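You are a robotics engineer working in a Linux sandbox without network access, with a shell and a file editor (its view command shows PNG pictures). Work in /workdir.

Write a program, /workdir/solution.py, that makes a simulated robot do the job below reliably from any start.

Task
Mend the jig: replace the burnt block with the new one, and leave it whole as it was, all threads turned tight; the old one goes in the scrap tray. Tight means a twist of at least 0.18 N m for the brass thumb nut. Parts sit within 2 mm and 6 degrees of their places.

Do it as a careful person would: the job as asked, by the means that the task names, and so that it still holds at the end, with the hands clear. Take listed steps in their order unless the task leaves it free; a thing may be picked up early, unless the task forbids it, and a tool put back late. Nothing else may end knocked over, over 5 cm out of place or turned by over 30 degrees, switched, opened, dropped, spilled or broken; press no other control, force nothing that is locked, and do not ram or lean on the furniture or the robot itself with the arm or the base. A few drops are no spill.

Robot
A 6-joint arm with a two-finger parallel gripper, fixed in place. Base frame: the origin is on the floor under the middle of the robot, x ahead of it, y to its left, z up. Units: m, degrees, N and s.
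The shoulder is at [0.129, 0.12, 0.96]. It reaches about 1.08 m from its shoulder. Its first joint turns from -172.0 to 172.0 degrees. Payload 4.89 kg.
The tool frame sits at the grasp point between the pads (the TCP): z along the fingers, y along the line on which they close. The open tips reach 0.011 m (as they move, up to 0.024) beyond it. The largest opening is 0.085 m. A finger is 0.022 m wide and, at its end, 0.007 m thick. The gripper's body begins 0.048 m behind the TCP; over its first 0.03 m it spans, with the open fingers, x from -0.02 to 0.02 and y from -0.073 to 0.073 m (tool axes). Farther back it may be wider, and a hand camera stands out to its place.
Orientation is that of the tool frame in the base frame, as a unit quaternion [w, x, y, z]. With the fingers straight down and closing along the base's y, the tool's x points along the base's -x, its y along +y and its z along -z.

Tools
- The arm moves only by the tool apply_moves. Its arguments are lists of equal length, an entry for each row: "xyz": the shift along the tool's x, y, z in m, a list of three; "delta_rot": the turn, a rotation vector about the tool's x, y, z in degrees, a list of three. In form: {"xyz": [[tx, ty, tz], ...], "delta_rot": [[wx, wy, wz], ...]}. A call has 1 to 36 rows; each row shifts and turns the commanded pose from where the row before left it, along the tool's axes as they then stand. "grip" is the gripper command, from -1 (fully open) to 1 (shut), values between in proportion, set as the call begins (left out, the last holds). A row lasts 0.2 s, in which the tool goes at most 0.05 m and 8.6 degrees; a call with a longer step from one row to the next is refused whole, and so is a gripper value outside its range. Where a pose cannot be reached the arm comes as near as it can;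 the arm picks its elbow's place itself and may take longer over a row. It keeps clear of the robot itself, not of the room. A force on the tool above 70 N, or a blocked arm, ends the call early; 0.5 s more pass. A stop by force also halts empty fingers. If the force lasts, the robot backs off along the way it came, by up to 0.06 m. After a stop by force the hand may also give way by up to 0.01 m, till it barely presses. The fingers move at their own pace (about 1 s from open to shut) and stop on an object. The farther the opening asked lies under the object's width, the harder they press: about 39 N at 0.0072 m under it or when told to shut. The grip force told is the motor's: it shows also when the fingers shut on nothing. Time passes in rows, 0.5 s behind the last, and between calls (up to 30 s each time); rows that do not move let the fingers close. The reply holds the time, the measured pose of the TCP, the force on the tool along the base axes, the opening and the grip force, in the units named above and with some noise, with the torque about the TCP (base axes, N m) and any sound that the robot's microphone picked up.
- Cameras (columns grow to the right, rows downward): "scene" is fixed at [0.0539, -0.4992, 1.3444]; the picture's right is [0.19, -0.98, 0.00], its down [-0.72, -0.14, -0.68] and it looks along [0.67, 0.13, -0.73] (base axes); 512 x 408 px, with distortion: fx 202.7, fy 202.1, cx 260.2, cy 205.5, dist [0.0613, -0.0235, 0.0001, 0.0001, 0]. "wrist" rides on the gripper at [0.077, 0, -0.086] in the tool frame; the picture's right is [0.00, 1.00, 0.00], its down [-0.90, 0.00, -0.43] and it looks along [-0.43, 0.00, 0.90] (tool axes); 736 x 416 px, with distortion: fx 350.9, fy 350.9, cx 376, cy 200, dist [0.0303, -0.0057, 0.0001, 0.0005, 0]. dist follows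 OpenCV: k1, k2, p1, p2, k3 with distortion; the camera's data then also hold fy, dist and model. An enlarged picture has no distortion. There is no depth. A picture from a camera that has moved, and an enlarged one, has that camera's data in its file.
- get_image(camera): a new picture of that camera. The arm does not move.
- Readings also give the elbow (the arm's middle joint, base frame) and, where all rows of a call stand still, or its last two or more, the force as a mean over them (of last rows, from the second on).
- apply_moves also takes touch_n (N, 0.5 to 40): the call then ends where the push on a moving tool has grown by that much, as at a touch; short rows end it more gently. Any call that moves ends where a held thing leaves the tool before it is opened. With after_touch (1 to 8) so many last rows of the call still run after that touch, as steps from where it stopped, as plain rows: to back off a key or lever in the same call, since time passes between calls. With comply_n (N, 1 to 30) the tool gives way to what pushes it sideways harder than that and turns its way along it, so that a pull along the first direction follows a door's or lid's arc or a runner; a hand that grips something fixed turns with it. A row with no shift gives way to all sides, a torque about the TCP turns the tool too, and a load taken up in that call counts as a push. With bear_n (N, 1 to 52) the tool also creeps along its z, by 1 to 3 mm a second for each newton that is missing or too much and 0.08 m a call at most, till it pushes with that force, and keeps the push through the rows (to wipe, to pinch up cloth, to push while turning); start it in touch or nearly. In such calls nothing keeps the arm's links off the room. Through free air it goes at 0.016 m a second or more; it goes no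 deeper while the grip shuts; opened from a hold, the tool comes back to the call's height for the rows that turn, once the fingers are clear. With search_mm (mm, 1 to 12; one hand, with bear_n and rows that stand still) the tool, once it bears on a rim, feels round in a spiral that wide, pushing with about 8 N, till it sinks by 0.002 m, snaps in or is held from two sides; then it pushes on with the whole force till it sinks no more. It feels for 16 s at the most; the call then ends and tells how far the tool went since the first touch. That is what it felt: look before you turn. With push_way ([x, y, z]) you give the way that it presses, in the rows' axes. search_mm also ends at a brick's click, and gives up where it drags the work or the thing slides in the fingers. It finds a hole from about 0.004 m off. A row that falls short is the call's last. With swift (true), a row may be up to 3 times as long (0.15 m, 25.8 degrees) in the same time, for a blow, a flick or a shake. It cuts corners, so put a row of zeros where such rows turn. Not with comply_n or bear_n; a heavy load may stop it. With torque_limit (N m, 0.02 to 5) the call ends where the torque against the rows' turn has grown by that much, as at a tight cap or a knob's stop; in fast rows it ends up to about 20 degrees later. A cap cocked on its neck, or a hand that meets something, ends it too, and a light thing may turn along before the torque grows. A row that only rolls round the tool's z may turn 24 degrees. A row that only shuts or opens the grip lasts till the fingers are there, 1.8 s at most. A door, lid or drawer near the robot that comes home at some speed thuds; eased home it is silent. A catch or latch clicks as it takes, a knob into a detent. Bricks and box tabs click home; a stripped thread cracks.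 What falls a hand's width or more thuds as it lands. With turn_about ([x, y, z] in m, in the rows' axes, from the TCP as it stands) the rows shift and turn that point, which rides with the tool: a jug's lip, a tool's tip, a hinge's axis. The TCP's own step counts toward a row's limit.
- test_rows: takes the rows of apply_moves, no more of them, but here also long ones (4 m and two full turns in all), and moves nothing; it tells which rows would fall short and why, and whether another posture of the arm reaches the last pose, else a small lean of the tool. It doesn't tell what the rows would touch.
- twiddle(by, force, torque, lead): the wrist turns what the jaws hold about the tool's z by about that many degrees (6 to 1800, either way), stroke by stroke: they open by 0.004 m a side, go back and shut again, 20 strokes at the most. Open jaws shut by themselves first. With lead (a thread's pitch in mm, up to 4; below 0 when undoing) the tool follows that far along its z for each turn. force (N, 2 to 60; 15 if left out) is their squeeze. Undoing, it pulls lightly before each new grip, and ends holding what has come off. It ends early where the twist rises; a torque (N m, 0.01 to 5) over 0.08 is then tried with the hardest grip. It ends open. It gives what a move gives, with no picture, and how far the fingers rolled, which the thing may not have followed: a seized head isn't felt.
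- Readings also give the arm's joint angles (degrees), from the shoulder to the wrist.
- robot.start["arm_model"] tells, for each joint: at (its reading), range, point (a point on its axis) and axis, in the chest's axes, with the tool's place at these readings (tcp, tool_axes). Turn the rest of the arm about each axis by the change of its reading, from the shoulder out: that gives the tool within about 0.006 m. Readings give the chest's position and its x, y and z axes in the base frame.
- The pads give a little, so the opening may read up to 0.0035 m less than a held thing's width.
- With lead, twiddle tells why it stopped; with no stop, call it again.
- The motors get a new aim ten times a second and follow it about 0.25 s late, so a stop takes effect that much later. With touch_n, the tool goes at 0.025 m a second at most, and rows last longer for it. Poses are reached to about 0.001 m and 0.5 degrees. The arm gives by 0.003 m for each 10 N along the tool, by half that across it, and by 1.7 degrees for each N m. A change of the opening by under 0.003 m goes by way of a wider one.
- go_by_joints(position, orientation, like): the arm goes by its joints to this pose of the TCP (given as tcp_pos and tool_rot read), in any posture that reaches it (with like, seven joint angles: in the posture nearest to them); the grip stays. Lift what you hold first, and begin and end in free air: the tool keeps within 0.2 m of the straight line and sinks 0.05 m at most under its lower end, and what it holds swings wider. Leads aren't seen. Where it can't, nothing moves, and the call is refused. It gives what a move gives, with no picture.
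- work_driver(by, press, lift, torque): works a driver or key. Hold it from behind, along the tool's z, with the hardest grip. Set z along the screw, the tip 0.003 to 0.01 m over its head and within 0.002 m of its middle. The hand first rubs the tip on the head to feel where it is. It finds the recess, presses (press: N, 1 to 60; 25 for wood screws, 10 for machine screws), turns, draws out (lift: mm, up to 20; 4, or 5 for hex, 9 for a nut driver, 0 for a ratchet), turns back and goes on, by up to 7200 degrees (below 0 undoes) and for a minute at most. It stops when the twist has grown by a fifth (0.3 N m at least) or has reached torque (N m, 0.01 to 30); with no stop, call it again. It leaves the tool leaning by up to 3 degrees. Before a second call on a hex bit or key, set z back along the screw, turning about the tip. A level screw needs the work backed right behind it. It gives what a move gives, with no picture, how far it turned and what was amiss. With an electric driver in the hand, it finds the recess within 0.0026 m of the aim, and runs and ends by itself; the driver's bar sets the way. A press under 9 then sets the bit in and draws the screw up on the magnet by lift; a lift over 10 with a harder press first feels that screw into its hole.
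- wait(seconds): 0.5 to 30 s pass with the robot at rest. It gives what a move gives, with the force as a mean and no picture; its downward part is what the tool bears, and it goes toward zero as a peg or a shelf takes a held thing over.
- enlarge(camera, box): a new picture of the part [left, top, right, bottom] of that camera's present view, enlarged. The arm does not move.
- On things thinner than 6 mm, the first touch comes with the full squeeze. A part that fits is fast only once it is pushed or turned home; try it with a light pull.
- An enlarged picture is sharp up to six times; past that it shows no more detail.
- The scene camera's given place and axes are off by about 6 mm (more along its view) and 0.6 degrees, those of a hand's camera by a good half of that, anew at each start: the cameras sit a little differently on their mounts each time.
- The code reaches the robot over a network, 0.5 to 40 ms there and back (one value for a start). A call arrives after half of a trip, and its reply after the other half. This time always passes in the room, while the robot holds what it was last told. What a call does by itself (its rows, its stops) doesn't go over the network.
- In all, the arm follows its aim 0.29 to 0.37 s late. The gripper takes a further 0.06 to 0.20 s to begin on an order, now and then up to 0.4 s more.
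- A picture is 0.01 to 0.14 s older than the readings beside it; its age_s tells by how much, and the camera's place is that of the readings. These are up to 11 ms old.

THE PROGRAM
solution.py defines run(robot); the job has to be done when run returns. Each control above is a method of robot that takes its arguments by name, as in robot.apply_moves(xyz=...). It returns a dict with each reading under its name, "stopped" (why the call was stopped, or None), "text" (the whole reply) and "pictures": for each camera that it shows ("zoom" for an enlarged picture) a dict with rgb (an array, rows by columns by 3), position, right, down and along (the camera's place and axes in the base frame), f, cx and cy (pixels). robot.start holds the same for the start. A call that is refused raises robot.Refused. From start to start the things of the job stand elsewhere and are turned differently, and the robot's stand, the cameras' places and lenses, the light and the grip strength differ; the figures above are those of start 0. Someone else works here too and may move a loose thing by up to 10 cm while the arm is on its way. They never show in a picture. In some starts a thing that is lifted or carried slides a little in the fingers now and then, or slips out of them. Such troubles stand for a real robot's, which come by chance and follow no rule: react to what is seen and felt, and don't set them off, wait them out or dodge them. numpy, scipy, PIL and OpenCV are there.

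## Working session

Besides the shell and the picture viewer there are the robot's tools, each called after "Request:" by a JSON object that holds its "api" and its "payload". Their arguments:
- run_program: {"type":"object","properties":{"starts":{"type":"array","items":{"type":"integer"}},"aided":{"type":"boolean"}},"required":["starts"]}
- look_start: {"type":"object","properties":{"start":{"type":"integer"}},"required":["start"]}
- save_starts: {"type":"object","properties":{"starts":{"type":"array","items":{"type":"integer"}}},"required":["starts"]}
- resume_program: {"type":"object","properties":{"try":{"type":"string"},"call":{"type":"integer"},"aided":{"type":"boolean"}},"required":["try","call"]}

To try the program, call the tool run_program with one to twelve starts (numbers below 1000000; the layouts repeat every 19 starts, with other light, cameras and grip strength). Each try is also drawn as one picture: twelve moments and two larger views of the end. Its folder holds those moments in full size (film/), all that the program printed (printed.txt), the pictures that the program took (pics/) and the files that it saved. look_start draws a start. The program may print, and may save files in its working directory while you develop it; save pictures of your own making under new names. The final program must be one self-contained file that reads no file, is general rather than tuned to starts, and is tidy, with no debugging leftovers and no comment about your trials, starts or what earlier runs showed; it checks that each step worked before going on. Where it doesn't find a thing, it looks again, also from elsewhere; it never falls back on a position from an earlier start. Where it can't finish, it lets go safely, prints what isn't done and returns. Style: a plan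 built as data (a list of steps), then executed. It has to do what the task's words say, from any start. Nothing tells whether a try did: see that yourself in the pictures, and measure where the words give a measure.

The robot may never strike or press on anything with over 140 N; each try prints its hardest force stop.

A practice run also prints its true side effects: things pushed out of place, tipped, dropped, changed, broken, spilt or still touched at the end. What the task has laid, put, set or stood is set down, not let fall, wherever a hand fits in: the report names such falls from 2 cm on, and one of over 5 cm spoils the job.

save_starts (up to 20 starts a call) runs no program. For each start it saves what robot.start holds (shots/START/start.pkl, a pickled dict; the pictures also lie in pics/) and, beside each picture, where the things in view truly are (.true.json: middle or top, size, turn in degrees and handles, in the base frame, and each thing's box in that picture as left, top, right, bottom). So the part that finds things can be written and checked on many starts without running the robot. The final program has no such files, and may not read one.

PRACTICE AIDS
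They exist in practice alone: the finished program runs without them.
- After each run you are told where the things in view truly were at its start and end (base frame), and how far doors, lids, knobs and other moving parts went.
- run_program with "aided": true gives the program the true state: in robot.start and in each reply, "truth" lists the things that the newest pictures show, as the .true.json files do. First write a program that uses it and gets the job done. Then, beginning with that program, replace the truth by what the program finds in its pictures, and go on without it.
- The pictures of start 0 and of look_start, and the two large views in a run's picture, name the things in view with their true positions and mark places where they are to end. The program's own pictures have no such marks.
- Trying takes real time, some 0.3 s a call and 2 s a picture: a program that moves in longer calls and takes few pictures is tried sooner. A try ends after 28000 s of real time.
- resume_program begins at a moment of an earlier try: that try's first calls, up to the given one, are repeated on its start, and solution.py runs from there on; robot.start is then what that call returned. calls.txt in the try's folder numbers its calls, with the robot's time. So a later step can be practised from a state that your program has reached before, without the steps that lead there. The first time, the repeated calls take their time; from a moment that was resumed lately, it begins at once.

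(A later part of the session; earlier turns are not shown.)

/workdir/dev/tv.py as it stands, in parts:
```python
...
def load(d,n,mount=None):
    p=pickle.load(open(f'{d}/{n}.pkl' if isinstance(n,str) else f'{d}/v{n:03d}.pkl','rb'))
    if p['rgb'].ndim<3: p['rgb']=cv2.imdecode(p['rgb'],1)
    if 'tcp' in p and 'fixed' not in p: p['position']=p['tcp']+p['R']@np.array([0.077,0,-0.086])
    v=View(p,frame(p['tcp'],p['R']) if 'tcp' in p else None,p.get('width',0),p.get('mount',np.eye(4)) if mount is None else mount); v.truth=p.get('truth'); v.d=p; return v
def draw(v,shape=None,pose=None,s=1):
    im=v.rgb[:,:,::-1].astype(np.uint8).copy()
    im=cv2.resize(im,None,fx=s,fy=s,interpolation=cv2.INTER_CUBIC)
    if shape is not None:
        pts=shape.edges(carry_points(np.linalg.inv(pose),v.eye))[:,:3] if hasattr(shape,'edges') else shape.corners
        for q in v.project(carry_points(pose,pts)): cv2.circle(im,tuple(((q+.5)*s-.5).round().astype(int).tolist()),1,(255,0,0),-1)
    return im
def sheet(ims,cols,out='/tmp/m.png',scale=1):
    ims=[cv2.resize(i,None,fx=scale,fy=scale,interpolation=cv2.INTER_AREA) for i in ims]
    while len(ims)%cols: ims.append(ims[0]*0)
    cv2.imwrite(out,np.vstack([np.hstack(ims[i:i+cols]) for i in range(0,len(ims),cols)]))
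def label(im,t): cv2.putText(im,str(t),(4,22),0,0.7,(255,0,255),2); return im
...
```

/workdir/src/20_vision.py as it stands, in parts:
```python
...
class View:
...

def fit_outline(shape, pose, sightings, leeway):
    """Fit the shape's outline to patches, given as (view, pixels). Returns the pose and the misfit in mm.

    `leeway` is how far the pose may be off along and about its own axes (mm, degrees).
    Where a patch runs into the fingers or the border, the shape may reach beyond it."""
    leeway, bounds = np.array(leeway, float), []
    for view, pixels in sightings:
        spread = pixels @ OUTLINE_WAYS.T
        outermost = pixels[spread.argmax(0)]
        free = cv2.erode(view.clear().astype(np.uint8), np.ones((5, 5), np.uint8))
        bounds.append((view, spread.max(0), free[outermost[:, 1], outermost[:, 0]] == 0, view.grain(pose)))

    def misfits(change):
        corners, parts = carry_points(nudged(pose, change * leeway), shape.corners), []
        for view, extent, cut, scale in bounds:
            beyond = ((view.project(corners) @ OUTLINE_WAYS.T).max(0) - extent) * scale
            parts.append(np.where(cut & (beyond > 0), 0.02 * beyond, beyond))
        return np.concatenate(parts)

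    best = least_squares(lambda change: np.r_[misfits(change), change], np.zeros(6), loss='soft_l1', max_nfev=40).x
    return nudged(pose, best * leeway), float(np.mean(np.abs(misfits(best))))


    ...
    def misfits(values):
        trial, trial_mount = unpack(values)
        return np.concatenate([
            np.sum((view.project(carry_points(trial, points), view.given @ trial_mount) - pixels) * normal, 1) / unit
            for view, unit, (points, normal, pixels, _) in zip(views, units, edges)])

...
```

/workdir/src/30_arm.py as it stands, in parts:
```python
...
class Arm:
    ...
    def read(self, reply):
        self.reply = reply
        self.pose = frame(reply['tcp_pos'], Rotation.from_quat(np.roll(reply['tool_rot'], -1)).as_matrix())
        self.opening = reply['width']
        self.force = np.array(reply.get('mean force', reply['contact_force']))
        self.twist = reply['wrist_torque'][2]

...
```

```bash
cd /workdir; cat src/40_job.py
```

```text
# ---------------------------------------------------------------- the job

# Poses of the hand as (along the jig, towards its front, over the plate, heading from the front, lean about y).
OVERVIEWS = ((0.11, 0.05, 0.26, 0, 0), (0.25, 0.08, 0.20, 0, 0), (0.16, -0.08, 0.20, 0, 0))
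MEASURING = (((0.02, 0.06, 0.11, 90, 0), (0.02, -0.06, 0.11, 90, 0), (0, 0, 0.09, 0, -28)),
             ((0, 0, 0.05, 0, 20), (0, -0.02, 0.06, 0, 0), (0, 0, 0.05, 0, -28), (0, 0, 0.05, 180, 0)))
TRAVEL_HEIGHT = 0.07  # of the TCP over the clamped plate
WORK_RADIUS = 0.55  # loose things are sought this far from the jig
STROKE = 240.0
STROKE_RISE = THREAD_PITCH * STROKE / 360


class Part:
    def __init__(self, name, shape, home, seated):
        self.name, self.shape = name, shape
        self.home = home  # its pose in the whole jig
        self.pose = home  # where it was last seen or put
        self.seated = seated
        self.grip = None  # its pose in the tool's frame while it is held


class Job:
    def __init__(self, robot):
        self.robot, self.arm = robot, Arm(robot)
        self.jig = None  # the clamped plate's pose, with x towards the robot's end
        self.bench = USUAL_BENCH_HEIGHT
        self.overviews, self.parts, self.held = [], {}, None

    # ---- getting about

    def go(self, target, opening=None):
        """Rise to the travel height, cross to the target and sink to it."""
        floor = self.bench + PLATE_LEVEL + TRAVEL_HEIGHT
        if apart(self.arm.aim, target) > 0.006 or turned_apart(self.arm.aim, target) > 10:
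            if self.arm.aim[2, 3] < floor - 0.002:
                self.arm.move(at_height(self.arm.aim, floor))
            if target[2, 3] < floor - 0.002:
                self.arm.move(at_height(target, floor), opening)
        self.arm.move(target, opening)

    def stand(self, along, forward, over, heading, lean):
        yaw = yaw_of(self.jig)
        side = math.copysign(1, nearest_angle(self.arm.neutral(self.jig[:3, 3]) - yaw, 0))
        return frame(carry_points(self.jig, (along, side * forward, over)),
                     fingers_down(yaw + side * (90 - heading), (0, lean)))

    # ---- the jig and the bench

    def wide_views(self):
        yield View(self.robot.start['pictures']['scene'])
        for bearing in (0, -30, -60, -90, 30, 60, 90):
            self.arm.move(frame(self.arm.foot * (1, 1, 0) + 0.55 * way(bearing) + UP * (self.bench + 0.35),
                                fingers_down(bearing + 180)), FULL_OPENING)
            yield self.arm.look()
            yield View(self.robot.get_image(camera='scene')['pictures']['scene'])

    def adopt(self, pose):
        self.jig = level(pose[:3, 3], self.arm.easiest(yaw_of(pose), pose[:3, 3]))
        self.bench = pose[2, 3] - PLATE_LEVEL

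    def find_jig(self):
        for view in self.wide_views():
            found = rough_jig(view, self.bench)
            if found:
                self.adopt(found[0])
                self.go(self.stand(*OVERVIEWS[0]), FULL_OPENING)
                view = self.arm.look()
                found = rough_jig(view, self.bench)
            if found:
                pose, _ = fit_outline(ClampedPlate, found[0], [(view, found[1])], (30, 30, 30, 0.1, 0.1, 10))
                pose, share, _ = fit_edges(ClampedPlate, pose, [view], (20, 20, 20, 0.1, 0.1, 10), reaches=(6, 4, 2, 2))
                if share > 0.6:
                    self.adopt(pose)
                    return
        raise Trouble('the jig is not to be seen')

    def measure_jig(self):
        """Fit the plate and the camera's mount together in views from several sides, first from afar."""
        views = []
        for stands, reaches in zip(MEASURING, ((14, 10, 7, 4, 2, 1.2), (4, 2, 1.2, 0.8, 0.8))):
            for stand in stands:
                self.arm.move(self.stand(*stand), FULL_OPENING)
                views.append(self.arm.look())
            pose, share, mount = fit_edges(ClampedPlate, self.jig, views, (20, 20, 20, 0.05, 0.05, 10),
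                                           (8, 8, 8, 0.6, 0.6, 0.6), reaches)
            if share < 0.7:
                raise Trouble('the plate is not seen clearly enough')
            self.adopt(pose)
            self.arm.mount = mount
        pocket = raised(self.jig, -(PLATE_SIZE[2] + BLOCK_SIZE[2]) / 2)
        near, far = (self.jig @ frame((side * STUD_OFFSET, 0, (PLATE_SIZE[2] + NUT_HEIGHT) / 2)) for side in (1, -1))
        self.parts = {part.name: part for part in (
            Part('near nut', Nut, near, True), Part('far nut', Nut, far, True), Part('plate', Plate, self.jig, True),
            Part('burnt block', BurntBlock, pocket, True), Part('new block', Block, pocket, False),
            Part('tray', Tray, self.jig, False))}

    def survey(self, *names):
        """Take overviews of the bench, and find the named things."""
        missing, self.overviews = [self.parts[name] for name in names], []
        for stand in OVERVIEWS:
            self.go(self.stand(*stand), FULL_OPENING)
            self.overviews.append(self.arm.look())
            missing = [part for part in missing if not self.recognise(part, self.overviews[-1])]
        for part in missing:
            self.search(part)

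    def free_spot(self, part):
        """A level pose on the bare bench, handy to the jig, with room for the part and the fingers."""
        cell = 0.004
        grid = np.stack(np.meshgrid(np.arange(-0.15, 0.5, cell), np.arange(-0.35, 0.35, cell), [-PLATE_LEVEL]), -1)[:, :, 0]
        points = carry_points(self.jig, grid)
        bare = np.zeros(grid.shape[:2], bool)
        for view in self.overviews:
            bare |= view.sample(view.bare_bench(self.jig), view.project(points)) > 0.9
        bare = cv2.morphologyEx(bare.astype(np.uint8), cv2.MORPH_CLOSE, np.ones((3, 3), np.uint8))
        for other in self.parts.values():
            if other is not part:
                local = carry_points(np.linalg.inv(other.pose), points)
                bare[np.all(np.abs(local[..., :2]) < np.array(other.shape.size[:2]) / 2 + 0.015, -1)] = 0
        room = cv2.distanceTransform(np.pad(bare, 1), cv2.DIST_L2, 5)[1:-1, 1:-1] * cell
        run = 1 + 2 * round((part.shape.size[0] - part.shape.size[1]) / 2 / cell)
        room = cv2.erode(room, np.ones((1, run), np.uint8)) - part.shape.size[1] / 2
        reach = np.linalg.norm(points[..., :2] - self.arm.foot[:2], axis=-1) - apart(self.jig, frame(self.arm.foot))
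        cost = np.linalg.norm(grid[..., :2], axis=-1) - 3 * np.minimum(room, 0.05)
        cost[(room < 0.025) | (grid[..., 0] < 0) | (reach > 0)] = np.inf
        if not np.isfinite(cost.min()):
            raise Trouble('there is no free place on the bench')
        place = points.reshape(-1, 3)[cost.argmin()]
        return level(place + UP * part.shape.size[2] / 2, yaw_of(self.jig))

    # ---- finding loose things

    def recognise(self, part, view):
        """Seek the part in the present view, first standing on the bench and then lying anyhow, and note its pose."""
        shape = part.shape
        others = [other.pose for other in self.parts.values() if other is not part and other.shape is shape]
        patches = [(guess, pixels) for guess, pixels in patches_like(shape, view, self.bench + shape.size[2] / 2)
                   if apart(guess, self.jig) < WORK_RADIUS and all(apart(guess, other) > 0.02 for other in others)]
        patches.sort(key=lambda patch: round(apart(patch[0], part.pose) / 0.03))
        for guess, pixels in patches:
            pose, misfit = upright_fit(shape, guess, view, pixels)
            if misfit < 3 and shape is not Tray:
                close = self.arm.look_closer(view, carry_points(pose, shape.corners))
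                pose, share, _ = fit_edges(shape, pose, [close], (3, 3, 0.5, 0.1, 0.1, 5))
                misfit += 3 * (share < 0.6)
            if misfit < 3:
                part.pose = level(pose[:3, 3], nearest_angle(yaw_of(pose), yaw_of(part.pose), 180))
                return True
        return False

    def search(self, part):
        for stand in OVERVIEWS + ((0.10, 0, 0.2, 90, 0), (0.30, 0.05, 0.2, 45, 0), (0.15, 0, 0.2, 180, 0)):
            self.go(self.stand(*stand), None if self.held else FULL_OPENING)
            if self.recognise(part, self.arm.look()):
                return
        raise Trouble(f'the {part.name} is not to be seen')

    # ---- handling

    def grasp_of(self, part, pose):
        position = pose[:3, 3] + UP * part.shape.grip_height
        return frame(position, fingers_down(self.arm.easiest(yaw_of(pose), position)))

    def reach_for(self, part):
        """Bring the open fingers down round the part, looking on the way in case it has been moved."""
        opening = part.shape.size[1] + 0.016
        if not part.seated:
            floor = self.bench + PLATE_LEVEL + TRAVEL_HEIGHT
            self.go(at_height(self.grasp_of(part, part.pose), floor), FULL_OPENING)
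            if not self.recognise(part, self.arm.look()):
                self.search(part)
        self.go(raised(self.grasp_of(part, part.pose), 0.035), opening + 0.012 * (not part.seated))
        if not part.seated:
            expected = part.pose
            if not self.recognise(part, self.arm.look()) or apart(part.pose, expected) > 0.008:
                raise Trouble(f'the {part.name} has been moved')
            self.arm.move(raised(self.grasp_of(part, part.pose), 0.028), opening)
        if self.arm.feel(self.grasp_of(part, part.pose), 6, 0.004):
            raise Trouble(f'the fingers met something on their way to the {part.name}')

    def has_hold(self, part):
        return -0.004 < self.arm.opening - part.shape.size[1] < 0.002 and self.arm.reply['grasp_force'] > 10

    def take(self, part):
        self.held, part.seated = part, False
        part.grip = np.linalg.inv(self.arm.aim) @ part.pose

    def check_hold(self, part):
        if not self.has_hold(part):
            raise Trouble(f'the {part.name} is not in the fingers')
        part.pose = self.arm.pose @ part.grip

    def lift(self, part):
        if self.arm.feel(raised(self.arm.aim, 0.028), 30, 0.004):
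            raise Trouble(f'the {part.name} is stuck')
        self.check_hold(part)

    def pick_up(self, part):
        if self.held is not part:
            self.reach_for(part)
            self.arm.set_opening(0)
            self.take(part)
            self.check_hold(part)
            self.lift(part)

    def examine(self, part):
        """Measure how the part sits in the fingers, and so where it is."""
        view = self.arm.look()
        self.check_hold(part)
        if part.shape is not Plate:
            view = self.arm.look_closer(view, carry_points(part.pose, part.shape.corners))
        upright = self.arm.pose @ frame(part.grip[:3, 3], turn('x', 180))
        pose, share, _ = fit_edges(part.shape, upright, [view], (1, 0.4, 3, 0.3, 2, 0.3), reaches=(5, 3, 2, 1, 0.6))
        if share > 0.5:
            pose = pose @ frame((0, 0, 0), turn('z', 180 * (turned_apart(pose, part.pose) > 90 and part.shape is not Nut)))
            part.pose, part.grip = pose, np.linalg.inv(self.arm.pose) @ pose
        return share > 0.5

    def carry(self, part, place, clearance):
        """Bring the part over its place. Returns the tool's pose that puts it there."""
        self.go(raised(place @ np.linalg.inv(part.grip), clearance))
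        self.examine(part)
        return place @ np.linalg.inv(part.grip)

    def let_go(self, part):
        self.arm.set_opening(part.shape.size[1] + 0.014)
        self.held = None
        self.arm.move(at_height(self.arm.aim, self.bench + PLATE_LEVEL + TRAVEL_HEIGHT))

    def set_down(self, part, place):
        place = level(place[:3, 3], self.comfortable(part, yaw_of(place), place))
        target = self.carry(part, place, 0.018)
        touched = self.arm.feel(raised(target, -0.005), 3)
        self.check_hold(part)
        if not touched or self.arm.pose[2, 3] - target[2, 3] > 0.008:
            raise Trouble(f'the place for the {part.name} is not level and clear')
        self.let_go(part)

    def insert(self, part, place, lead, force, slack):
        """Lower the part over the last `lead` to its place; wherever it catches, look and set it right sideways."""
        self.carry(part, place, lead + 0.004)
        for attempt in range(12):
            dither = 0.0003 * (attempt // 3) * way(137 * attempt)
            correction = frame(dither) @ place @ np.linalg.inv(part.pose)
            above = at_height(correction @ self.arm.aim, self.arm.aim[2, 3] + 0.0005)
            self.arm.move(above)
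            self.arm.feel(raised(above, place[2, 3] - part.pose[2, 3] - 0.006), force * (1 + attempt / 12))
            self.examine(part)
            if part.pose[2, 3] - place[2, 3] < slack:
                return
        raise Trouble(f'the {part.name} does not go into its place')

    def comfortable(self, part, yaw, place):
        """The yaw, or its opposite, that leaves the wrist nearer to the middle of its range."""
        offset = yaw_of(part.pose) - heading_and_lean(self.arm.pose[:3, :3])[0]
        return self.arm.easiest(yaw - offset, place[:3, 3]) + offset

    # ---- the steps

    def undo(self, name):
        nut = self.parts[name]
        start = frame(nut.home[:3, 3] + UP * Nut.grip_height, fingers_down(self.arm.neutral(nut.home[:3, 3]) - STROKE / 2))
        self.go(raised(start, 0.03), 0.040)
        if self.arm.feel(start, 6, 0.004):
            raise Trouble(f'the fingers met something on their way to the {name}')
        for stroke in range(1, 20):
            self.arm.roll(STROKE, STROKE_RISE, opening=0.018)
            if not self.has_hold(nut):
                raise Trouble(f'the {name} is not in the fingers')
            nut.pose = level(nut.home[:3, 3] + UP * stroke * STROKE_RISE, heading_and_lean(self.arm.aim[:3, :3])[0])
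            turned = self.arm.aim
            if not self.arm.feel(raised(turned, 0.006), 4):
                nut.pose = raised(nut.pose, 0.006)
                self.take(nut)
                return
            self.arm.aim, back = self.arm.aim, turned[2, 3] - self.arm.aim[2, 3]
            self.arm.roll(-STROKE, back, opening=0.036)
        raise Trouble(f'the {name} does not come off')

    def lay_aside(self, name):
        part = self.parts[name]
        self.pick_up(part)
        self.set_down(part, self.free_spot(part))
        if not self.recognise(part, self.arm.look()):
            raise Trouble(f'the {name} is not where it was put')

    def scrap(self, name):
        part, tray = self.parts[name], self.parts['tray']
        self.pick_up(part)
        self.go(frame(tray.pose[:3, 3] + UP * 0.15, fingers_down(self.arm.easiest(yaw_of(tray.pose), tray.pose[:3, 3]))))
        if not self.recognise(tray, self.arm.look()):
            self.search(tray)
        self.set_down(part, raised(tray.pose, TRAY_FLOOR + (BLOCK_SIZE[2] - TRAY_SIZE[2]) / 2))
        self.arm.look()
```

```bash
cd /workdir; cat dev/hooks.py dev/res.py dev/e9.py dev/e11.py dev/tv.py
```

```text
import pickle, sys, time
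np.set_printoptions(precision=2, suppress=True, linewidth=200)
LOG = open('log.txt', 'w'); COUNT = [0]; TRUTH = [None]
def log(*a): print(*a, file=LOG, flush=True)
def mvec(m): return np.r_[m[:3,3]*1000,Rotation.from_matrix(m[:3,:3]).as_rotvec(degrees=True)]
def callers():
    f, names = sys._getframe(2), []
    while f and f.f_code.co_name != 'run':
        if not f.f_code.co_name.startswith(('_', '<')): names.append(f.f_code.co_name)
        f = f.f_back
    return '.'.join(names[::-1][-3:])
class Spy:
    def __init__(s, r): s.r = r; s.start = r.start; s.Refused = r.Refused; s.n = 0
    def __getattr__(s, k):
        def call(**kw):
            o = getattr(s.r, k)(**kw); s.n += 1
            if 'truth' in o: TRUTH[0] = o['truth']['things'] if isinstance(o['truth'], dict) else o['truth']
            if 'tcp_pos' in o:
                R = Rotation.from_quat(np.roll(o['tool_rot'], -1)).as_matrix(); h, l = heading_and_lean(R)
                known = ('t:', 'tcp_pos', 'tool_rot', 'contact_force', 'mean force', 'wrist_torque', 'width', 'grasp_force', 'joint', 'elbow', 'chest', 'truth')
                log('%d t%.0f %s r%d p%s h%.1f l%s F%s T%s w%.1f g%.0f %s' % (s.n, o['t'], callers(), len(kw.get('xyz', [])), np.array(o['tcp_pos']) * 1e3, h, l.round(1), np.round(o.get('mean force', o['contact_force']), 1), np.array(o['wrist_torque']), o['width'] * 1e3, o['grasp_force'],
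                    ' | '.join(x[:200].replace("the force on the tool changed by as much as was asked; the commanded pose now lies on the row's line, as far along as the tool got", 'TOUCH') for x in o['text'].split('\n') if x and not x.startswith(known))))
            return o
        return call
def _view_of(self, picture, old=Arm.view_of):
    v = old(self, picture); COUNT[0] += 1; v.n = COUNT[0]
    d = dict(picture); d.update(position=v.given[:3, 3], fixed=True, tcp=self.pose[:3, 3], R=self.pose[:3, :3], width=self.opening, mount=self.mount, truth=TRUTH[0], tag=callers(), aim=self.aim)
    if JOB:
        j = JOB[0]; d.update(jig=j.jig, held=j.held and j.held.name, parts={k: (p.pose, p.grip, p.seated) for k, p in j.parts.items()})
    d['rgb'] = cv2.imencode('.png', d['rgb'])[1]
    pickle.dump(d, open('v%03d.pkl' % v.n, 'wb')); log('   view', v.n, callers())
    return v
Arm.view_of = _view_of
JOB = []
def _init(self, robot, old=Job.__init__):
    JOB.append(self); old(self, robot)
Job.__init__ = _init
def _fit_edges(shape, pose, views, *a, old=fit_edges, **k):
    r = old(shape, pose, views, *a, **k); log('   edges', shape.__name__, 'at', r[0][:3, 3] * 1e3, 'yaw %.1f' % yaw_of(r[0]), 'moved', mvec(np.linalg.inv(pose) @ r[0]), 'share %.2f' % r[1]); return r
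fit_edges = _fit_edges
def restore(robot, path):
    S = pickle.load(open(path, 'rb'))
    robot = Spy(robot)
    j = Job.__new__(Job); JOB.append(j); j.robot = robot; a = j.arm = Arm.__new__(Arm); a.robot = robot
    a.read(robot.wait(seconds=0.5)); a.aim = S['aim']; a.foot = S['foot']; a.camera_place = S['cam']; a.mount = S['mount']
    j.jig, j.bench, j.held, j.overviews, j.parts = S['jig'], S['bench'], None, [], {}
    for k, (home, pose, seated) in S['parts'].items():
        p = Part(k, Nut if 'nut' in k else {'plate': Plate, 'burnt block': BurntBlock, 'new block': Block, 'tray': Tray}[k], home, seated); p.pose = pose; j.parts[k] = p
    return j
def run(robot):
    j = Job(Spy(robot))
    plan = [('find_jig',), ('measure_jig',), ('find', 'new block'), ('find', 'tray'), ('undo', 'near nut'), ('lay_aside', 'near nut'), ('undo', 'far nut'), ('lay_aside', 'far nut'),
            ('lay_aside', 'plate'), ('scrap', 'burnt block')]
    for f, *a in plan:
        log('STEP', f, a)
        try: getattr(j, f)(*a)
        except Trouble as e:
            print('TROUBLE', f, a, e); j.arm.look(); j.arm.move(raised(j.arm.aim, 0.06), 0.085); j.arm.look(); return
    pickle.dump(dict(jig=j.jig, bench=j.bench, parts={k: (p.home, p.pose, p.seated) for k, p in j.parts.items()}, mount=j.arm.mount, aim=j.arm.aim, foot=j.arm.foot, cam=j.arm.camera_place), open('state.pkl', 'wb'))
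def run(robot):
    j = restore(robot, '/workdir/runs/011_start0/state.pkl'); a = j.arm
    def pick(p):
        for i in range(4):
            try:
                j.pick_up(p); j.carry(p, p.home, 0.03); return
            except Trouble as e: print(e); j.held = None; a.set_opening(0.06)
    def rel(part): return mvec(np.linalg.inv(part.home) @ part.pose).round(1)
    b = j.parts['new block']; pick(b); j.insert(b, b.home, 0.008, 16, 0.0013); print('block', rel(b)); j.let_go(b); a.look()
    p = j.parts['plate']; pick(p)
    for i in range(4):
        t0 = a.reply['t']; j.insert(p, p.home, 0.021, 5, 0.0015); print('plate', rel(p), a.reply['t'] - t0)
        if i < 3: j.lift(p)
    j.let_go(p); a.look()
    n = j.parts['near nut']; pick(n)
    h = a.neutral(n.home[:3, 3]) + 120
    place = level(n.home[:3, 3] + UP * 0.008, h + yaw_of(n.pose) - heading_and_lean(a.pose[:3, :3])[0])
    for i in range(4):
        t0 = a.reply['t']; j.insert(n, place, 0.003, 5, 0.0013); print('nut', rel(n), a.reply['t'] - t0)
        if i < 3: j.lift(n)
    a.move(raised(a.aim, -0.001)); z0 = a.aim[2, 3]
    for k in range(13):
        stop = a.roll(-240, -STROKE_RISE, opening=0.018, rate=15, torque_limit=0.15)
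        if stop: break
        if k < 2: print('tug', a.feel(raised(a.aim, 0.005), 4))
        a.roll(240, z0 - (k + 1) * STROKE_RISE - a.aim[2, 3], opening=0.036)
    print('stopped', k, a.pose[2, 3], a.twist); j.examine(n); print(rel(n))
    pickle.dump(dict(jig=j.jig, bench=j.bench, parts={k: (p.home, p.pose, p.seated) for k, p in j.parts.items()}, mount=j.arm.mount, aim=j.arm.aim, foot=j.arm.foot, cam=j.arm.camera_place, grip=n.grip), open('state.pkl', 'wb'))
    a.rest(); log('TIGHTEN'); out = []
    for i in range(40):
        a.follow([nudged(a.aim, np.array([0, 0, 0, 0, 0, 3.0]))] * 3); out.append((round(heading_and_lean(a.pose[:3, :3])[0]), a.twist))
        if 'heard' in a.reply['text']: out.append('HEARD'); break
    print(out)
    a.set_opening(0.04); a.move(raised(a.aim, 0.04)); a.look()
import pickle,glob,time,sys
exec(''.join(open(f).read() for f in sorted(glob.glob('src/[0-4]*'))))
np.set_printoptions(precision=2,suppress=True,linewidth=200)
def load(d,n,mount=None):
    p=pickle.load(open(f'{d}/{n}.pkl' if isinstance(n,str) else f'{d}/v{n:03d}.pkl','rb'))
    if p['rgb'].ndim<3: p['rgb']=cv2.imdecode(p['rgb'],1)
    if 'tcp' in p and 'fixed' not in p: p['position']=p['tcp']+p['R']@np.array([0.077,0,-0.086])
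    v=View(p,frame(p['tcp'],p['R']) if 'tcp' in p else None,p.get('width',0),p.get('mount',np.eye(4)) if mount is None else mount); v.truth=p.get('truth'); v.d=p; return v
def draw(v,shape=None,pose=None,s=1):
    im=v.rgb[:,:,::-1].astype(np.uint8).copy()
    im=cv2.resize(im,None,fx=s,fy=s,interpolation=cv2.INTER_CUBIC)
    if shape is not None:
        pts=shape.edges(carry_points(np.linalg.inv(pose),v.eye))[:,:3] if hasattr(shape,'edges') else shape.corners
        for q in v.project(carry_points(pose,pts)): cv2.circle(im,tuple(((q+.5)*s-.5).round().astype(int).tolist()),1,(255,0,0),-1)
    return im
def sheet(ims,cols,out='/tmp/m.png',scale=1):
    ims=[cv2.resize(i,None,fx=scale,fy=scale,interpolation=cv2.INTER_AREA) for i in ims]
    while len(ims)%cols: ims.append(ims[0]*0)
    cv2.imwrite(out,np.vstack([np.hstack(ims[i:i+cols]) for i in range(0,len(ims),cols)]))
def label(im,t): cv2.putText(im,str(t),(4,22),0,0.7,(255,0,255),2); return im
def mvec(m): return np.r_[m[:3,3]*1000,Rotation.from_matrix(m[:3,:3]).as_rotvec(degrees=True)]
def fakejob(jig,mount=np.eye(4)):
    j=Job.__new__(Job); j.arm=Arm.__new__(Arm); j.arm.foot=np.array([0.06,0,0.96]); j.arm.mount=mount; j.held=None; j.overviews=[]; j.parts={}; j.adopt(jig); return j
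```

```bash
cd /workdir; ls runs/014_start0 | head -50; cut -c1-230 runs/014_start0/log.txt | head -90
```

```text
calls.txt
film
film.png
log.txt
pics
printed.txt
solution.py
v001.pkl
v002.pkl
v003.pkl
v004.pkl
v005.pkl
v006.pkl
v007.pkl
v008.pkl
v009.pkl
v010.pkl
v011.pkl
v012.pkl
v013.pkl
v014.pkl
v015.pkl
v016.pkl
v017.pkl
v018.pkl
v019.pkl
v020.pkl
v021.pkl
v022.pkl
v023.pkl
v024.pkl
v025.pkl
v026.pkl
v027.pkl
v028.pkl
v029.pkl
v030.pkl
v031.pkl
v032.pkl
v033.pkl
v034.pkl
v035.pkl
v036.pkl
v037.pkl
v038.pkl
v039.pkl
v040.pkl
v041.pkl
v042.pkl
v043.pkl
1 t288 restore r0 p[ 464.  -743.2  866.5] h-175.9 l[-0.   0.7] F[ 0.  -0.  -0.3] T[-0.01 -0.01  0.  ] w37.7 g0 
2 t290 go.move.follow r7 p[ 507.8 -483.6  868.1] h-162.8 l[ 0.1 -0.1] F[ 0.   0.3 -0.7] T[-0.05 -0.01  0.  ] w84.8 g0 
3 t291 reach_for.look.rest r0 p[ 507.7 -483.6  867.7] h-162.9 l[-0.1 -0.1] F[-0. -0. -0.] T[ 0.   -0.01  0.02] w84.8 g0 
   view 1 pick_up.reach_for.look
   view 2 reach_for.recognise.look_closer
   edges Block at [ 507.41 -483.19  758.63] yaw 17.2 moved [-0.53 -0.09  0.3   0.   -0.01 -0.11] share 1.00
6 t293 go.move.follow r2 p[ 507.5 -483.4  818.6] h-162.9 l[-0.2 -0.1] F[0.1 0.  0. ] T[-0.02  0.02  0.01] w52.3 g0 
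7 t294 reach_for.look.rest r0 p[ 507.5 -483.4  818.7] h-162.9 l[-0.1 -0.1] F[-0.   0.1 -0.1] T[ 0.06 -0.02 -0.01] w52.3 g0 
   view 3 pick_up.reach_for.look
9 t295 pick.set_opening.follow r1 p[ 507.5 -483.4  818.7] h-162.9 l[-0.1 -0.1] F[ 0.1 -0.1  0. ] T[-0.01  0.    0.03] w60.1 g0 
10 t296 go.move.follow r2 p[ 506.6 -483.7  867.3] h-162.9 l[ 0.  -0.2] F[ 0.2  0.1 -0.1] T[-0.01 -0.02 -0.02] w84.6 g0 
11 t297 reach_for.look.rest r0 p[ 506.7 -483.7  867.1] h-162.9 l[-0.1 -0.1] F[-0.2  0.   0.1] T[0.   0.01 0.01] w84.6 g0 
   view 4 pick_up.reach_for.look
   view 5 reach_for.recognise.look_closer
   edges Block at [ 553.86 -406.36  755.59] yaw 17.9 moved [-1.46 -0.58  0.15  0.01 -0.    1.33] share 0.52
   view 6 reach_for.recognise.look_closer
   edges Block at [ 557.58 -403.43  751.99] yaw 17.2 moved [0.39 0.07 0.01 0.   0.   0.76] share 0.44
15 t304 go.move.follow r14 p[ 538.9 -560.1 1057.3] h-269.9 l[-0.2 -0. ] F[ 0.5 -0.4 -0.3] T[ 0.   -0.02 -0.01] w84.6 g0 
16 t305 search.look.rest r0 p[ 538.9 -560.  1057.3] h-269.7 l[-0.1  0.1] F[-0.  -0.1 -0.1] T[-0.01 -0.01 -0.02] w84.6 g0 
   view 7 reach_for.search.look
18 t308 go.move.follow r4 p[ 398.7 -530.6  996.7] h89.8 l[-0.6  0.2] F[-0.5  0.  -0.1] T[ 0.    0.01 -0.02] w84.6 g0 
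19 t310 search.look.rest r0 p[ 399.2 -530.3  996.5] h89.8 l[-0.5  0.2] F[0.  0.2 0. ] T[0.03 0.   0.01] w84.6 g0 
   view 8 reach_for.search.look
21 t312 go.move.follow r5 p[ 489.2 -688.7  997. ] h89.8 l[-0.4  0.2] F[-0.5  0.5  0.2] T[ 0.03 -0.01  0.04] w84.6 g0 
22 t313 search.look.rest r0 p[ 489.2 -689.   997.4] h89.8 l[-0.5  0.2] F[-0.2 -0.   0.2] T[0.   0.01 0.  ] w84.6 g0 
   view 9 reach_for.search.look
24 t316 go.move.follow r12 p[ 550.1 -610.4  996.8] h-180.1 l[-0.3 -0.2] F[0.1 0.5 0.4] T[0.   0.04 0.  ] w84.6 g0 
25 t317 search.look.rest r0 p[ 549.1 -610.6  997. ] h-180.1 l[-0.3 -0.2] F[-0.2  0.1 -0.1] T[0.   0.01 0.  ] w84.6 g0 
   view 10 reach_for.search.look
   view 11 search.recognise.look_closer
   edges Block at [ 553.95 -403.46  753.98] yaw 17.0 moved [-0.3  -0.65  0.06  0.   -0.   -0.72] share 0.52
   view 12 search.recognise.look_closer
   edges Block at [ 556.09 -398.65  747.15] yaw 17.1 moved [ 0.09 -0.46  0.02  0.   -0.   -1.5 ] share 0.41
29 t321 go.move.follow r6 p[ 349.2 -559.5  997.2] h-225.2 l[-0.3 -0.5] F[-0.6 -0.3  0.8] T[-0.01 -0.03  0.02] w84.6 g0 
30 t322 search.look.rest r0 p[ 349.5 -559.7  996.9] h-225.0 l[-0.4 -0.3] F[-0.   0.1  0.1] T[-0.01 -0.02 -0.01] w84.6 g0 
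   view 13 reach_for.search.look
   view 14 search.recognise.look_closer
   edges Block at [ 559.07 -404.81  752.51] yaw 17.1 moved [-0.09  0.32 -0.01 -0.    0.    3.45] share 0.46
   view 15 search.recognise.look_closer
   edges Block at [ 565.75 -402.02  744.84] yaw 17.0 moved [ 0.48  0.6   0.02 -0.   -0.    3.3 ] share 0.45
34 t328 go.move.follow r17 p[ 500.  -609.3  996.6] h-90.0 l[ 0.1 -0.2] F[ 0.4 -0.3 -0.5] T[0.01 0.02 0.  ] w84.6 g0 
35 t329 search.look.rest r0 p[ 499.8 -609.5  996.8] h-90.1 l[ 0.1 -0.2] F[-0.1  0.2  0.1] T[0.   0.   0.05] w84.6 g0 
   view 16 reach_for.search.look
   view 17 search.recognise.look_closer
   edges Block at [ 552.09 -406.8   757.5 ] yaw 17.5 moved [-0.56 -1.93  0.08  0.02 -0.01  0.53] share 0.78
38 t332 go.move.follow r10 p[ 552.7 -406.1  867. ] h-162.5 l[-0.2 -0.4] F[-0.1  1.3  0.1] T[-0.01  0.02  0.  ] w52.0 g0 
39 t334 go.move.follow r2 p[ 552.7 -406.9  817.4] h-162.5 l[-0.2 -0.3] F[ 0.9 -0.2 -0.2] T[ 0.04  0.03 -0.03] w52.0 g0 
40 t334 reach_for.look.rest r0 p[ 552.7 -406.9  817.7] h-162.5 l[-0.1 -0.4] F[0.1 0.2 0.1] T[0.01 0.02 0.01] w52.0 g0 
   view 18 pick_up.reach_for.look
   view 19 reach_for.recognise.look_closer
   edges Block at [ 552.07 -408.3   758.53] yaw 17.0 moved [-0.78 -0.13  0.42  0.   -0.01  0.02] share 1.00
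43 t337 reach_for.move.follow r1 p[ 553.1 -407.7  811.4] h-163.0 l[-0.1 -0.2] F[-0.3 -0.1  0.9] T[0.02 0.01 0.02] w40.0 g0 
44 t339 reach_for.feel.follow r7 p[ 553.2 -408.2  782.8] h-163.0 l[-0.1 -0.2] F[ 0.2  0.5 -0.1] T[-0.02 -0.02 -0.03] w40.0 g0 
45 t340 pick_up.set_opening.follow r1 p[ 553.2 -408.2  782.8] h-163.0 l[-0.1 -0.2] F[ 0.1  0.1 -0. ] T[ 0.01  0.02 -0.02] w23.9 g39 
46 t342 lift.feel.follow r8 p[ 553.3 -408.   810.9] h-163.0 l[-0.1 -0.2] F[-0.8 -0.1 -0.1] T[ 0.   -0.04  0.  ] w23.9 g38 
47 t343 go.move.follow r2 p[ 552.5 -409.3  867.6] h-163.0 l[-0.2 -0.3] F[-0.3  0.3 -0.5] T[ 0.01  0.02 -0.01] w23.9 g39 
48 t345 go.move.follow r6 p[ 650.2 -610.1  867.9] h-179.9 l[-0.3 -0.5] F[-0.3  0.  -0.8] T[ 0.   -0.02  0.  ] w23.9 g38 
49 t346 go.move.follow r1 p[ 649.9 -609.7  837.5] h-179.8 l[-0.2 -0.5] F[ 0.1  0.7 -0.3] T[ 0.    0.03 -0.01] w23.9 g38 
50 t347 examine.look.rest r0 p[ 649.9 -609.7  837.6] h-179.8 l[-0.2 -0.3] F[-0.1 -0.1 -0.2] T[-0.01 -0.01 -0.02] w23.9 g38 
   view 20 carry.examine.look
   view 21 carry.examine.look_closer
   edges Block at [ 649.32 -609.84  812.87] yaw -179.7 moved [ 0.75  0.22 -0.75 -0.02  0.19  0.02] share 0.95
53 t349 go.move.follow r1 p[ 651.5 -609.8  820.6] h-179.8 l[-0.2 -0.3] F[-0.5 -0.4  0.6] T[-0.05 -0.02  0.01] w23.9 g39 
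54 t350 examine.look.rest r0 p[ 651.4 -609.6  820.5] h-179.8 l[-0.2 -0.3] F[ 0.1 -0.1 -0.5] T[-0.02 -0.02  0.05] w23.9 g39 
   view 22 carry.examine.look
   view 23 carry.examine.look_closer
   edges Block at [ 650.55 -609.79  796.11] yaw -179.8 moved [ 0.26  0.05  0.34 -0.02 -0.02 -0.  ] share 0.97
57 t351 insert.move.follow r1 p[ 651.3 -609.8  820.4] h-180.3 l[-0.1  0.2] F[-0.3 -0.2  0.1] T[ 0.02 -0.01  0.02] w23.9 g39 
58 t354 insert.feel.follow r10 p[ 650.8 -610.2  806.9] h-180.3 l[-0.  -0.2] F[-2.5  3.2  8.1] T[ 0.08  0.02 -0.02] w23.9 g38 heard: snap
59 t355 examine.look.rest r0 p[ 650.9 -610.2  806.9] h-180.3 l[-0.  -0.1] F[-3.   2.5  9.1] T[ 0.14 -0.05  0.02] w23.9 g39 
   view 24 insert.examine.look
   view 25 insert.examine.look_closer
   edges Block at [ 649.84 -610.4   782.61] yaw 179.6 moved [ 0.11 -0.09  0.1  -0.01  0.94 -0.02] share 0.95
62 t357 let_go.set_opening.follow r1 p[ 650.9 -610.2  806.9] h-180.3 l[-0.  -0.1] F[-0.2  0.1  0.2] T[-0.01  0.    0.01] w37.6 g0 
63 t358 let_go.move.follow r2 p[ 651.5 -609.8  861.5] h-180.3 l[0.2 0.3] F[ 0.   0.2 -0.9] T[-0.02  0.    0.01] w37.6 g0 
64 t359 look.rest r0 p[ 651.4 -609.9  861.4] h-180.3 l[0.2 0.3] F[-0.  -0.2  0. ] T[-0.02 -0.04  0.01] w37.6 g0 
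   view 26 look
66 t360 go.move.follow r1 p[ 651.5 -610.   867.3] h-180.3 l[0.2 0.3] F[-0.7 -0.6  0.3] T[0.   0.   0.01] w37.6 g0 
67 t362 go.move.follow r8 p[ 359.4 -530.1  866.2] h-179.8 l[ 0.  -0.1] F[-0.2 -0.1  0.1] T[ 0.05 -0.03  0.  ] w85.2 g0 
68 t363 reach_for.look.rest r0 p[ 359.5 -530.8  865.8] h-179.8 l[ 0.  -0.1] F[-0.2  0.4 -0. ] T[0.02 0.01 0.02] w85.2 g0 
   view 27 pick_up.reach_for.look
   view 28 reach_for.recognise.look_closer
   edges Plate at [ 360.36 -531.34  754.34] yaw -179.9 moved [ 0.08  0.04  1.06 -0.    0.03  0.07] share 1.00
71 t364 go.move.follow r2 p[ 360.8 -531.1  804.8] h-179.8 l[-0.1 -0.1] F[ 0.5  0.2 -0.8] T[0.03 0.02 0.  ] w80.0 g0 
72 t365 reach_for.look.rest r0 p[ 360.8 -531.1  805.2] h-179.8 l[ 0.  -0.1] F[0.3 0.1 0. ] T[ 0.02  0.02 -0.03] w80.0 g0 
   view 29 pick_up.reach_for.look
   view 30 reach_for.recognise.look_closer
   edges Plate at [ 360.47 -531.69  754.88] yaw 0.1 moved [ 0.29  0.08  0.71  0.01 -0.03  0.15] share 1.00
75 t368 reach_for.move.follow r1 p[ 360.7 -531.   799.7] h-179.8 l[ 0.  -0.1] F[ 0.2 -1.2  0. ] T[-0.05  0.04  0.  ] w68.2 g0 
76 t370 reach_for.feel.follow r7 p[ 361.  -532.1  771.9] h-179.8 l[ 0.  -0.1] F[ 0.2  0.5 -0.6] T[ 0.01 -0.03  0.  ] w68.2 g0 
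```

```bash
cd /workdir; cut -c1-200 runs/014_start0/log.txt | sed -n 91,125p; python3 -c "
exec(open('dev/tv.py').read())
d='runs/014_start0'
sheet([label(draw(load(d,n)),n) for n in (4,7,10,31,33,35)],2,scale=0.8)
"
```

```text
77 t372 pick_up.set_opening.follow r1 p[ 361.1 -532.1  772.1] h-179.8 l[ 0.  -0.2] F[-0.2  0.3  1.2] T[ 0.04 -0.31  0.03] w51.9 g38 
78 t374 lift.feel.follow r8 p[ 361.3 -532.2  799.5] h-179.8 l[ 0.  -0.2] F[-0.3  0.4 -1.2] T[ 0.    0.   -0.01] w51.9 g38 
79 t375 go.move.follow r2 p[ 361.5 -533.2  867.4] h-179.8 l[ 0.  -0.1] F[-0.3  0.9 -1.1] T[ 0.   -0.02 -0.01] w51.9 g38 
80 t377 go.move.follow r8 p[ 555.3 -584.2  868.6] h-179.8 l[-0.1 -0. ] F[ 1.4 -0.2  0.4] T[-0.02  0.17  0.02] w16.5 g2 stopped in row 7: the held thing left the tool; the commanded pose is now the mea
81 t379 pick.set_opening.follow r1 p[ 552.9 -583.9  867.9] h-179.8 l[-0.3  0.2] F[-0.1  0.2 -0. ] T[-0.01  0.01  0.01] w60.5 g0 
82 t381 go.move.follow r6 p[ 358.6 -531.3  866.4] h-179.8 l[-0.2 -0. ] F[1.  0.1 0.4] T[ 0.01  0.02 -0.03] w85.0 g0 
83 t382 reach_for.look.rest r0 p[ 359.1 -531.4  866.4] h-179.8 l[-0.3  0.2] F[ 0.2  0.1 -0.3] T[-0.02  0.   -0.02] w85.0 g0 
   view 31 pick_up.reach_for.look
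   view 32 reach_for.recognise.look_closer
   edges Plate at [ 494.15 -600.47  754.92] yaw 158.4 moved [-0.87  1.48 -0.01  0.   -0.   -2.15] share 0.23
   view 33 reach_for.recognise.look_closer
   edges Plate at [ 496.19 -601.28  754.83] yaw 158.4 moved [-0.95  1.81  0.02  0.    0.   -2.2 ] share 0.25
87 t386 go.move.follow r12 p[ 538.8 -559.5 1055.6] h-269.8 l[ 0.1 -0.1] F[ 0.6  0.2 -0.9] T[-0.04 -0.03  0.02] w85.0 g0 
88 t387 search.look.rest r0 p[ 538.8 -559.4 1056.1] h-269.8 l[0. 0.] F[ 0.  -0.2  0.5] T[ 0.   -0.01  0.  ] w85.0 g0 
   view 34 reach_for.search.look
   view 35 search.recognise.look_closer
   edges Plate at [ 485.29 -602.39  758.53] yaw 158.1 moved [-0.01 -0.4  -0.11 -0.01  0.    0.31] share 0.45
   view 36 search.recognise.look_closer
   edges Plate at [ 484.73 -603.3   755.03] yaw -21.9 moved [-0.19  1.16  0.25 -0.01  0.    0.18] share 0.42
92 t391 go.move.follow r4 p[ 397.5 -529.3  997.2] h-269.9 l[-0.2 -0.1] F[ 0.1  0.1 -0.8] T[-0.01 -0.02  0.01] w85.0 g0 
93 t392 search.look.rest r0 p[ 397.7 -529.5  997.1] h-269.8 l[0. 0.] F[ 0.2 -0.   0.2] T[-0.02  0.02  0.01] w85.0 g0 
   view 37 reach_for.search.look
   view 38 search.recognise.look_closer
   edges Plate at [ 488.44 -604.05  756.57] yaw 158.2 moved [ 0.17 -0.46  0.04  0.    0.    0.38] share 0.35
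   view 39 search.recognise.look_closer
   edges Plate at [ 488.83 -606.03  755.1 ] yaw 156.8 moved [ 0.42  0.08  0.05  0.   -0.    0.2 ] share 0.21
97 t394 go.move.follow r5 p[ 489.3 -688.8  997.5] h-269.8 l[0.1 0.1] F[-0.4 -0.5 -0.3] T[ 0.02 -0.01  0.01] w85.0 g0 
98 t396 search.look.rest r0 p[ 489.3 -688.8  997.6] h-269.8 l[0. 0.] F[ 0.2 -0.   0. ] T[ 0.01 -0.02  0.02] w85.0 g0 
   view 40 reach_for.search.look
   view 41 search.recognise.look_closer
   edges Plate at [ 486.04 -600.29  755.41] yaw 158.5 moved [-0.85 -0.39  0.12 -0.    0.    0.38] share 0.59
   view 42 search.recognise.look_closer
   edges Plate at [ 486.04 -600.31  755.19] yaw 158.5 moved [-1.58  0.1   0.19 -0.    0.01  0.97] share 0.59
102 t399 go.move.follow r12 p[ 549.3 -610.3  995.4] h-179.8 l[0.1 0. ] F[-0.1 -0.3  1. ] T[ 0.02 -0.01  0.03] w85.0 g0 
103 t400 search.look.rest r0 p[ 549.2 -610.4  995.5] h-179.9 l[0.1 0. ] F[ 0.  -0.1  0. ] T[-0.02  0.02 -0.01] w85.0 g0 
```

View /tmp/m.png

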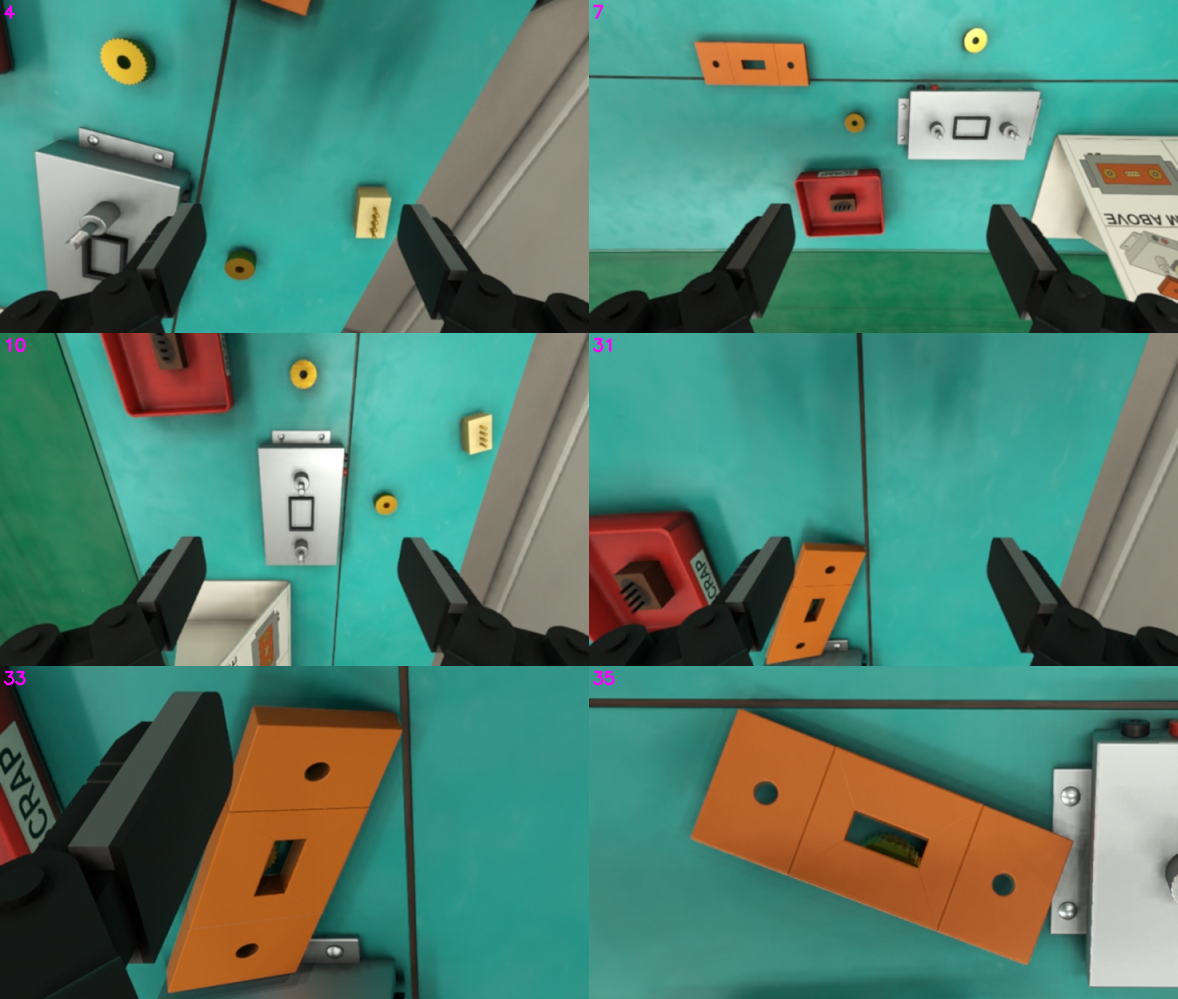

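```bash
cd /workdir; tail -n 2 runs/011_start7/calls.txt runs/011_start17/calls.txt | cut -c1-150
python3 - <<'E'
import re
p='src/20_vision.py'; s=open(p).read()
old="""    best = least_squares(lambda change: np.r_[misfits(change), change], np.zeros(6), loss='soft_l1', max_nfev=40).x
"""
new="""    best = least_squares(lambda change: np.r_[softened(misfits(change)), change], np.zeros(6), max_nfev=40).x
"""
assert old in s
s=s.replace(old,new)
s=s.replace('''def fit_outline(''','''def softened(misfits):
    """Misfits scaled so that large ones count by their size, not by its square."""
    return misfits / (1 + misfits ** 2) ** 0.25


def fit_outline(''')
open(p,'w').write(s)
E
sed -i 's#011_start0#011_start7#' dev/e11.py; cat src/[0-4]* dev/hooks.py dev/res.py dev/e11.py > solution.py
```

```text
==> runs/011_start7/calls.txt <==
143 285.9 s wait
144 285.9 s get_image

==> runs/011_start17/calls.txt <==
144 293.8 s wait
145 293.8 s get_image
```

Request:
{"api": "resume_program", "payload": {"try": "runs/011_start7", "call": 143}}

```text
start 7: the program ran to its end; ended at 610 s after 241 calls; force stops 0; side effects: none; picture: runs/015_start7/film.png
truly, at the start (base frame, m): orange clamp plate middle [0.6, -0.56, 0.797], turned 180.0 degrees; new block middle [0.522, -0.636, 0.765], turned -124.0 degrees; brass thumb nut middle [0.648, -0.56, 0.81], turned -180.0 degrees; brass thumb nut middle [0.552, -0.56, 0.81], turned -180.0 degrees; burnt block middle [0.6, -0.56, 0.789], turned 180.0 degrees; scrap tray top [0.354, -0.526, 0.754], turned 127.0 degrees; scrap tray middle [0.354, -0.526, 0.765], turned 127.0 degrees
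truly, at the end (base frame, m): orange clamp plate middle [0.6, -0.56, 0.797], turned 180.0 degrees; new block middle [0.6, -0.56, 0.789], turned -180.0 degrees; brass thumb nut middle [0.502, -0.457, 0.757], turned 104.0 degrees; brass thumb nut middle [0.552, -0.56, 0.81], turned 151.0 degrees; burnt block middle [0.355, -0.528, 0.769], turned 126.0 degrees; scrap tray top [0.354, -0.526, 0.754], turned 127.0 degrees; scrap tray middle [0.354, -0.526, 0.765], turned 127.0 degrees; test jig leaflet middle [0.977, -0.65, 0.883], turned 178.0 degrees
block [-0.2  0.  -0.3  0.  -0.5 -0. ]
plate [-0.2  0.5 -0.1 -0.   0.1 -0. ] 11.5
plate [ 0.2 -0.1 -0.  -0.   0.1 -0. ] 7.899999999999977
plate [ 0.   0.7 -0.  -0.   0.  -0.1] 11.5
plate [ 0.7  0.5 -0.2 -0.   0.  -0.1] 11.200000000000045
the near nut is not in the fingers
nut [-0.5  0.1  7.9 -0.3  0.1 71.8] 9.600000000000023
nut [ 0.5 -0.   9.2 -0.3  0.  71.6] 6.100000000000023
nut [ 0.  -0.   7.2 -0.2  0.2 71.6] 6.300000000000011
nut [ 0.1 -0.   7.6 -0.3 -0.2 71.1] 5.899999999999977
tug True
tug True
stopped 9 0.8264 -0.2
[ 0.2  0.4  0.9 -0.3  0.2 60.5]
[(-122, 0.21), (-125, 0.2), (-128, 0.43), (-130, 0.4), (-133, 0.41), (-136, 0.33), (-140, 0.3), (-143, 0.22), (-146, 0.02), (-149, 0.06), (-152, 0.06), (-155, 0.06), (-158, 0.25), (-160, 0.39), (-163, 0.29), (-166, 0.34), (-170, 0.25), (-173, 0.21), (-176, 0.11), (-179, 0.19), (-182, 0.03), (-185, -0.01), (-188, 0.06), (-191, 0.16), (-194, 0.25), (-197, 0.36), (-199, 0.43), (-203, 0.26), (-206, 0.28), (-209, 0.14), (-212, 0.14), (-215, 0.12), (-218, 0.0), (-221, 0.05), (-224, 0.14), (-227, 0.35), (-229, 0.45), (-233, 0.2), (-236, 0.24), (-239, 0.26)]
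```

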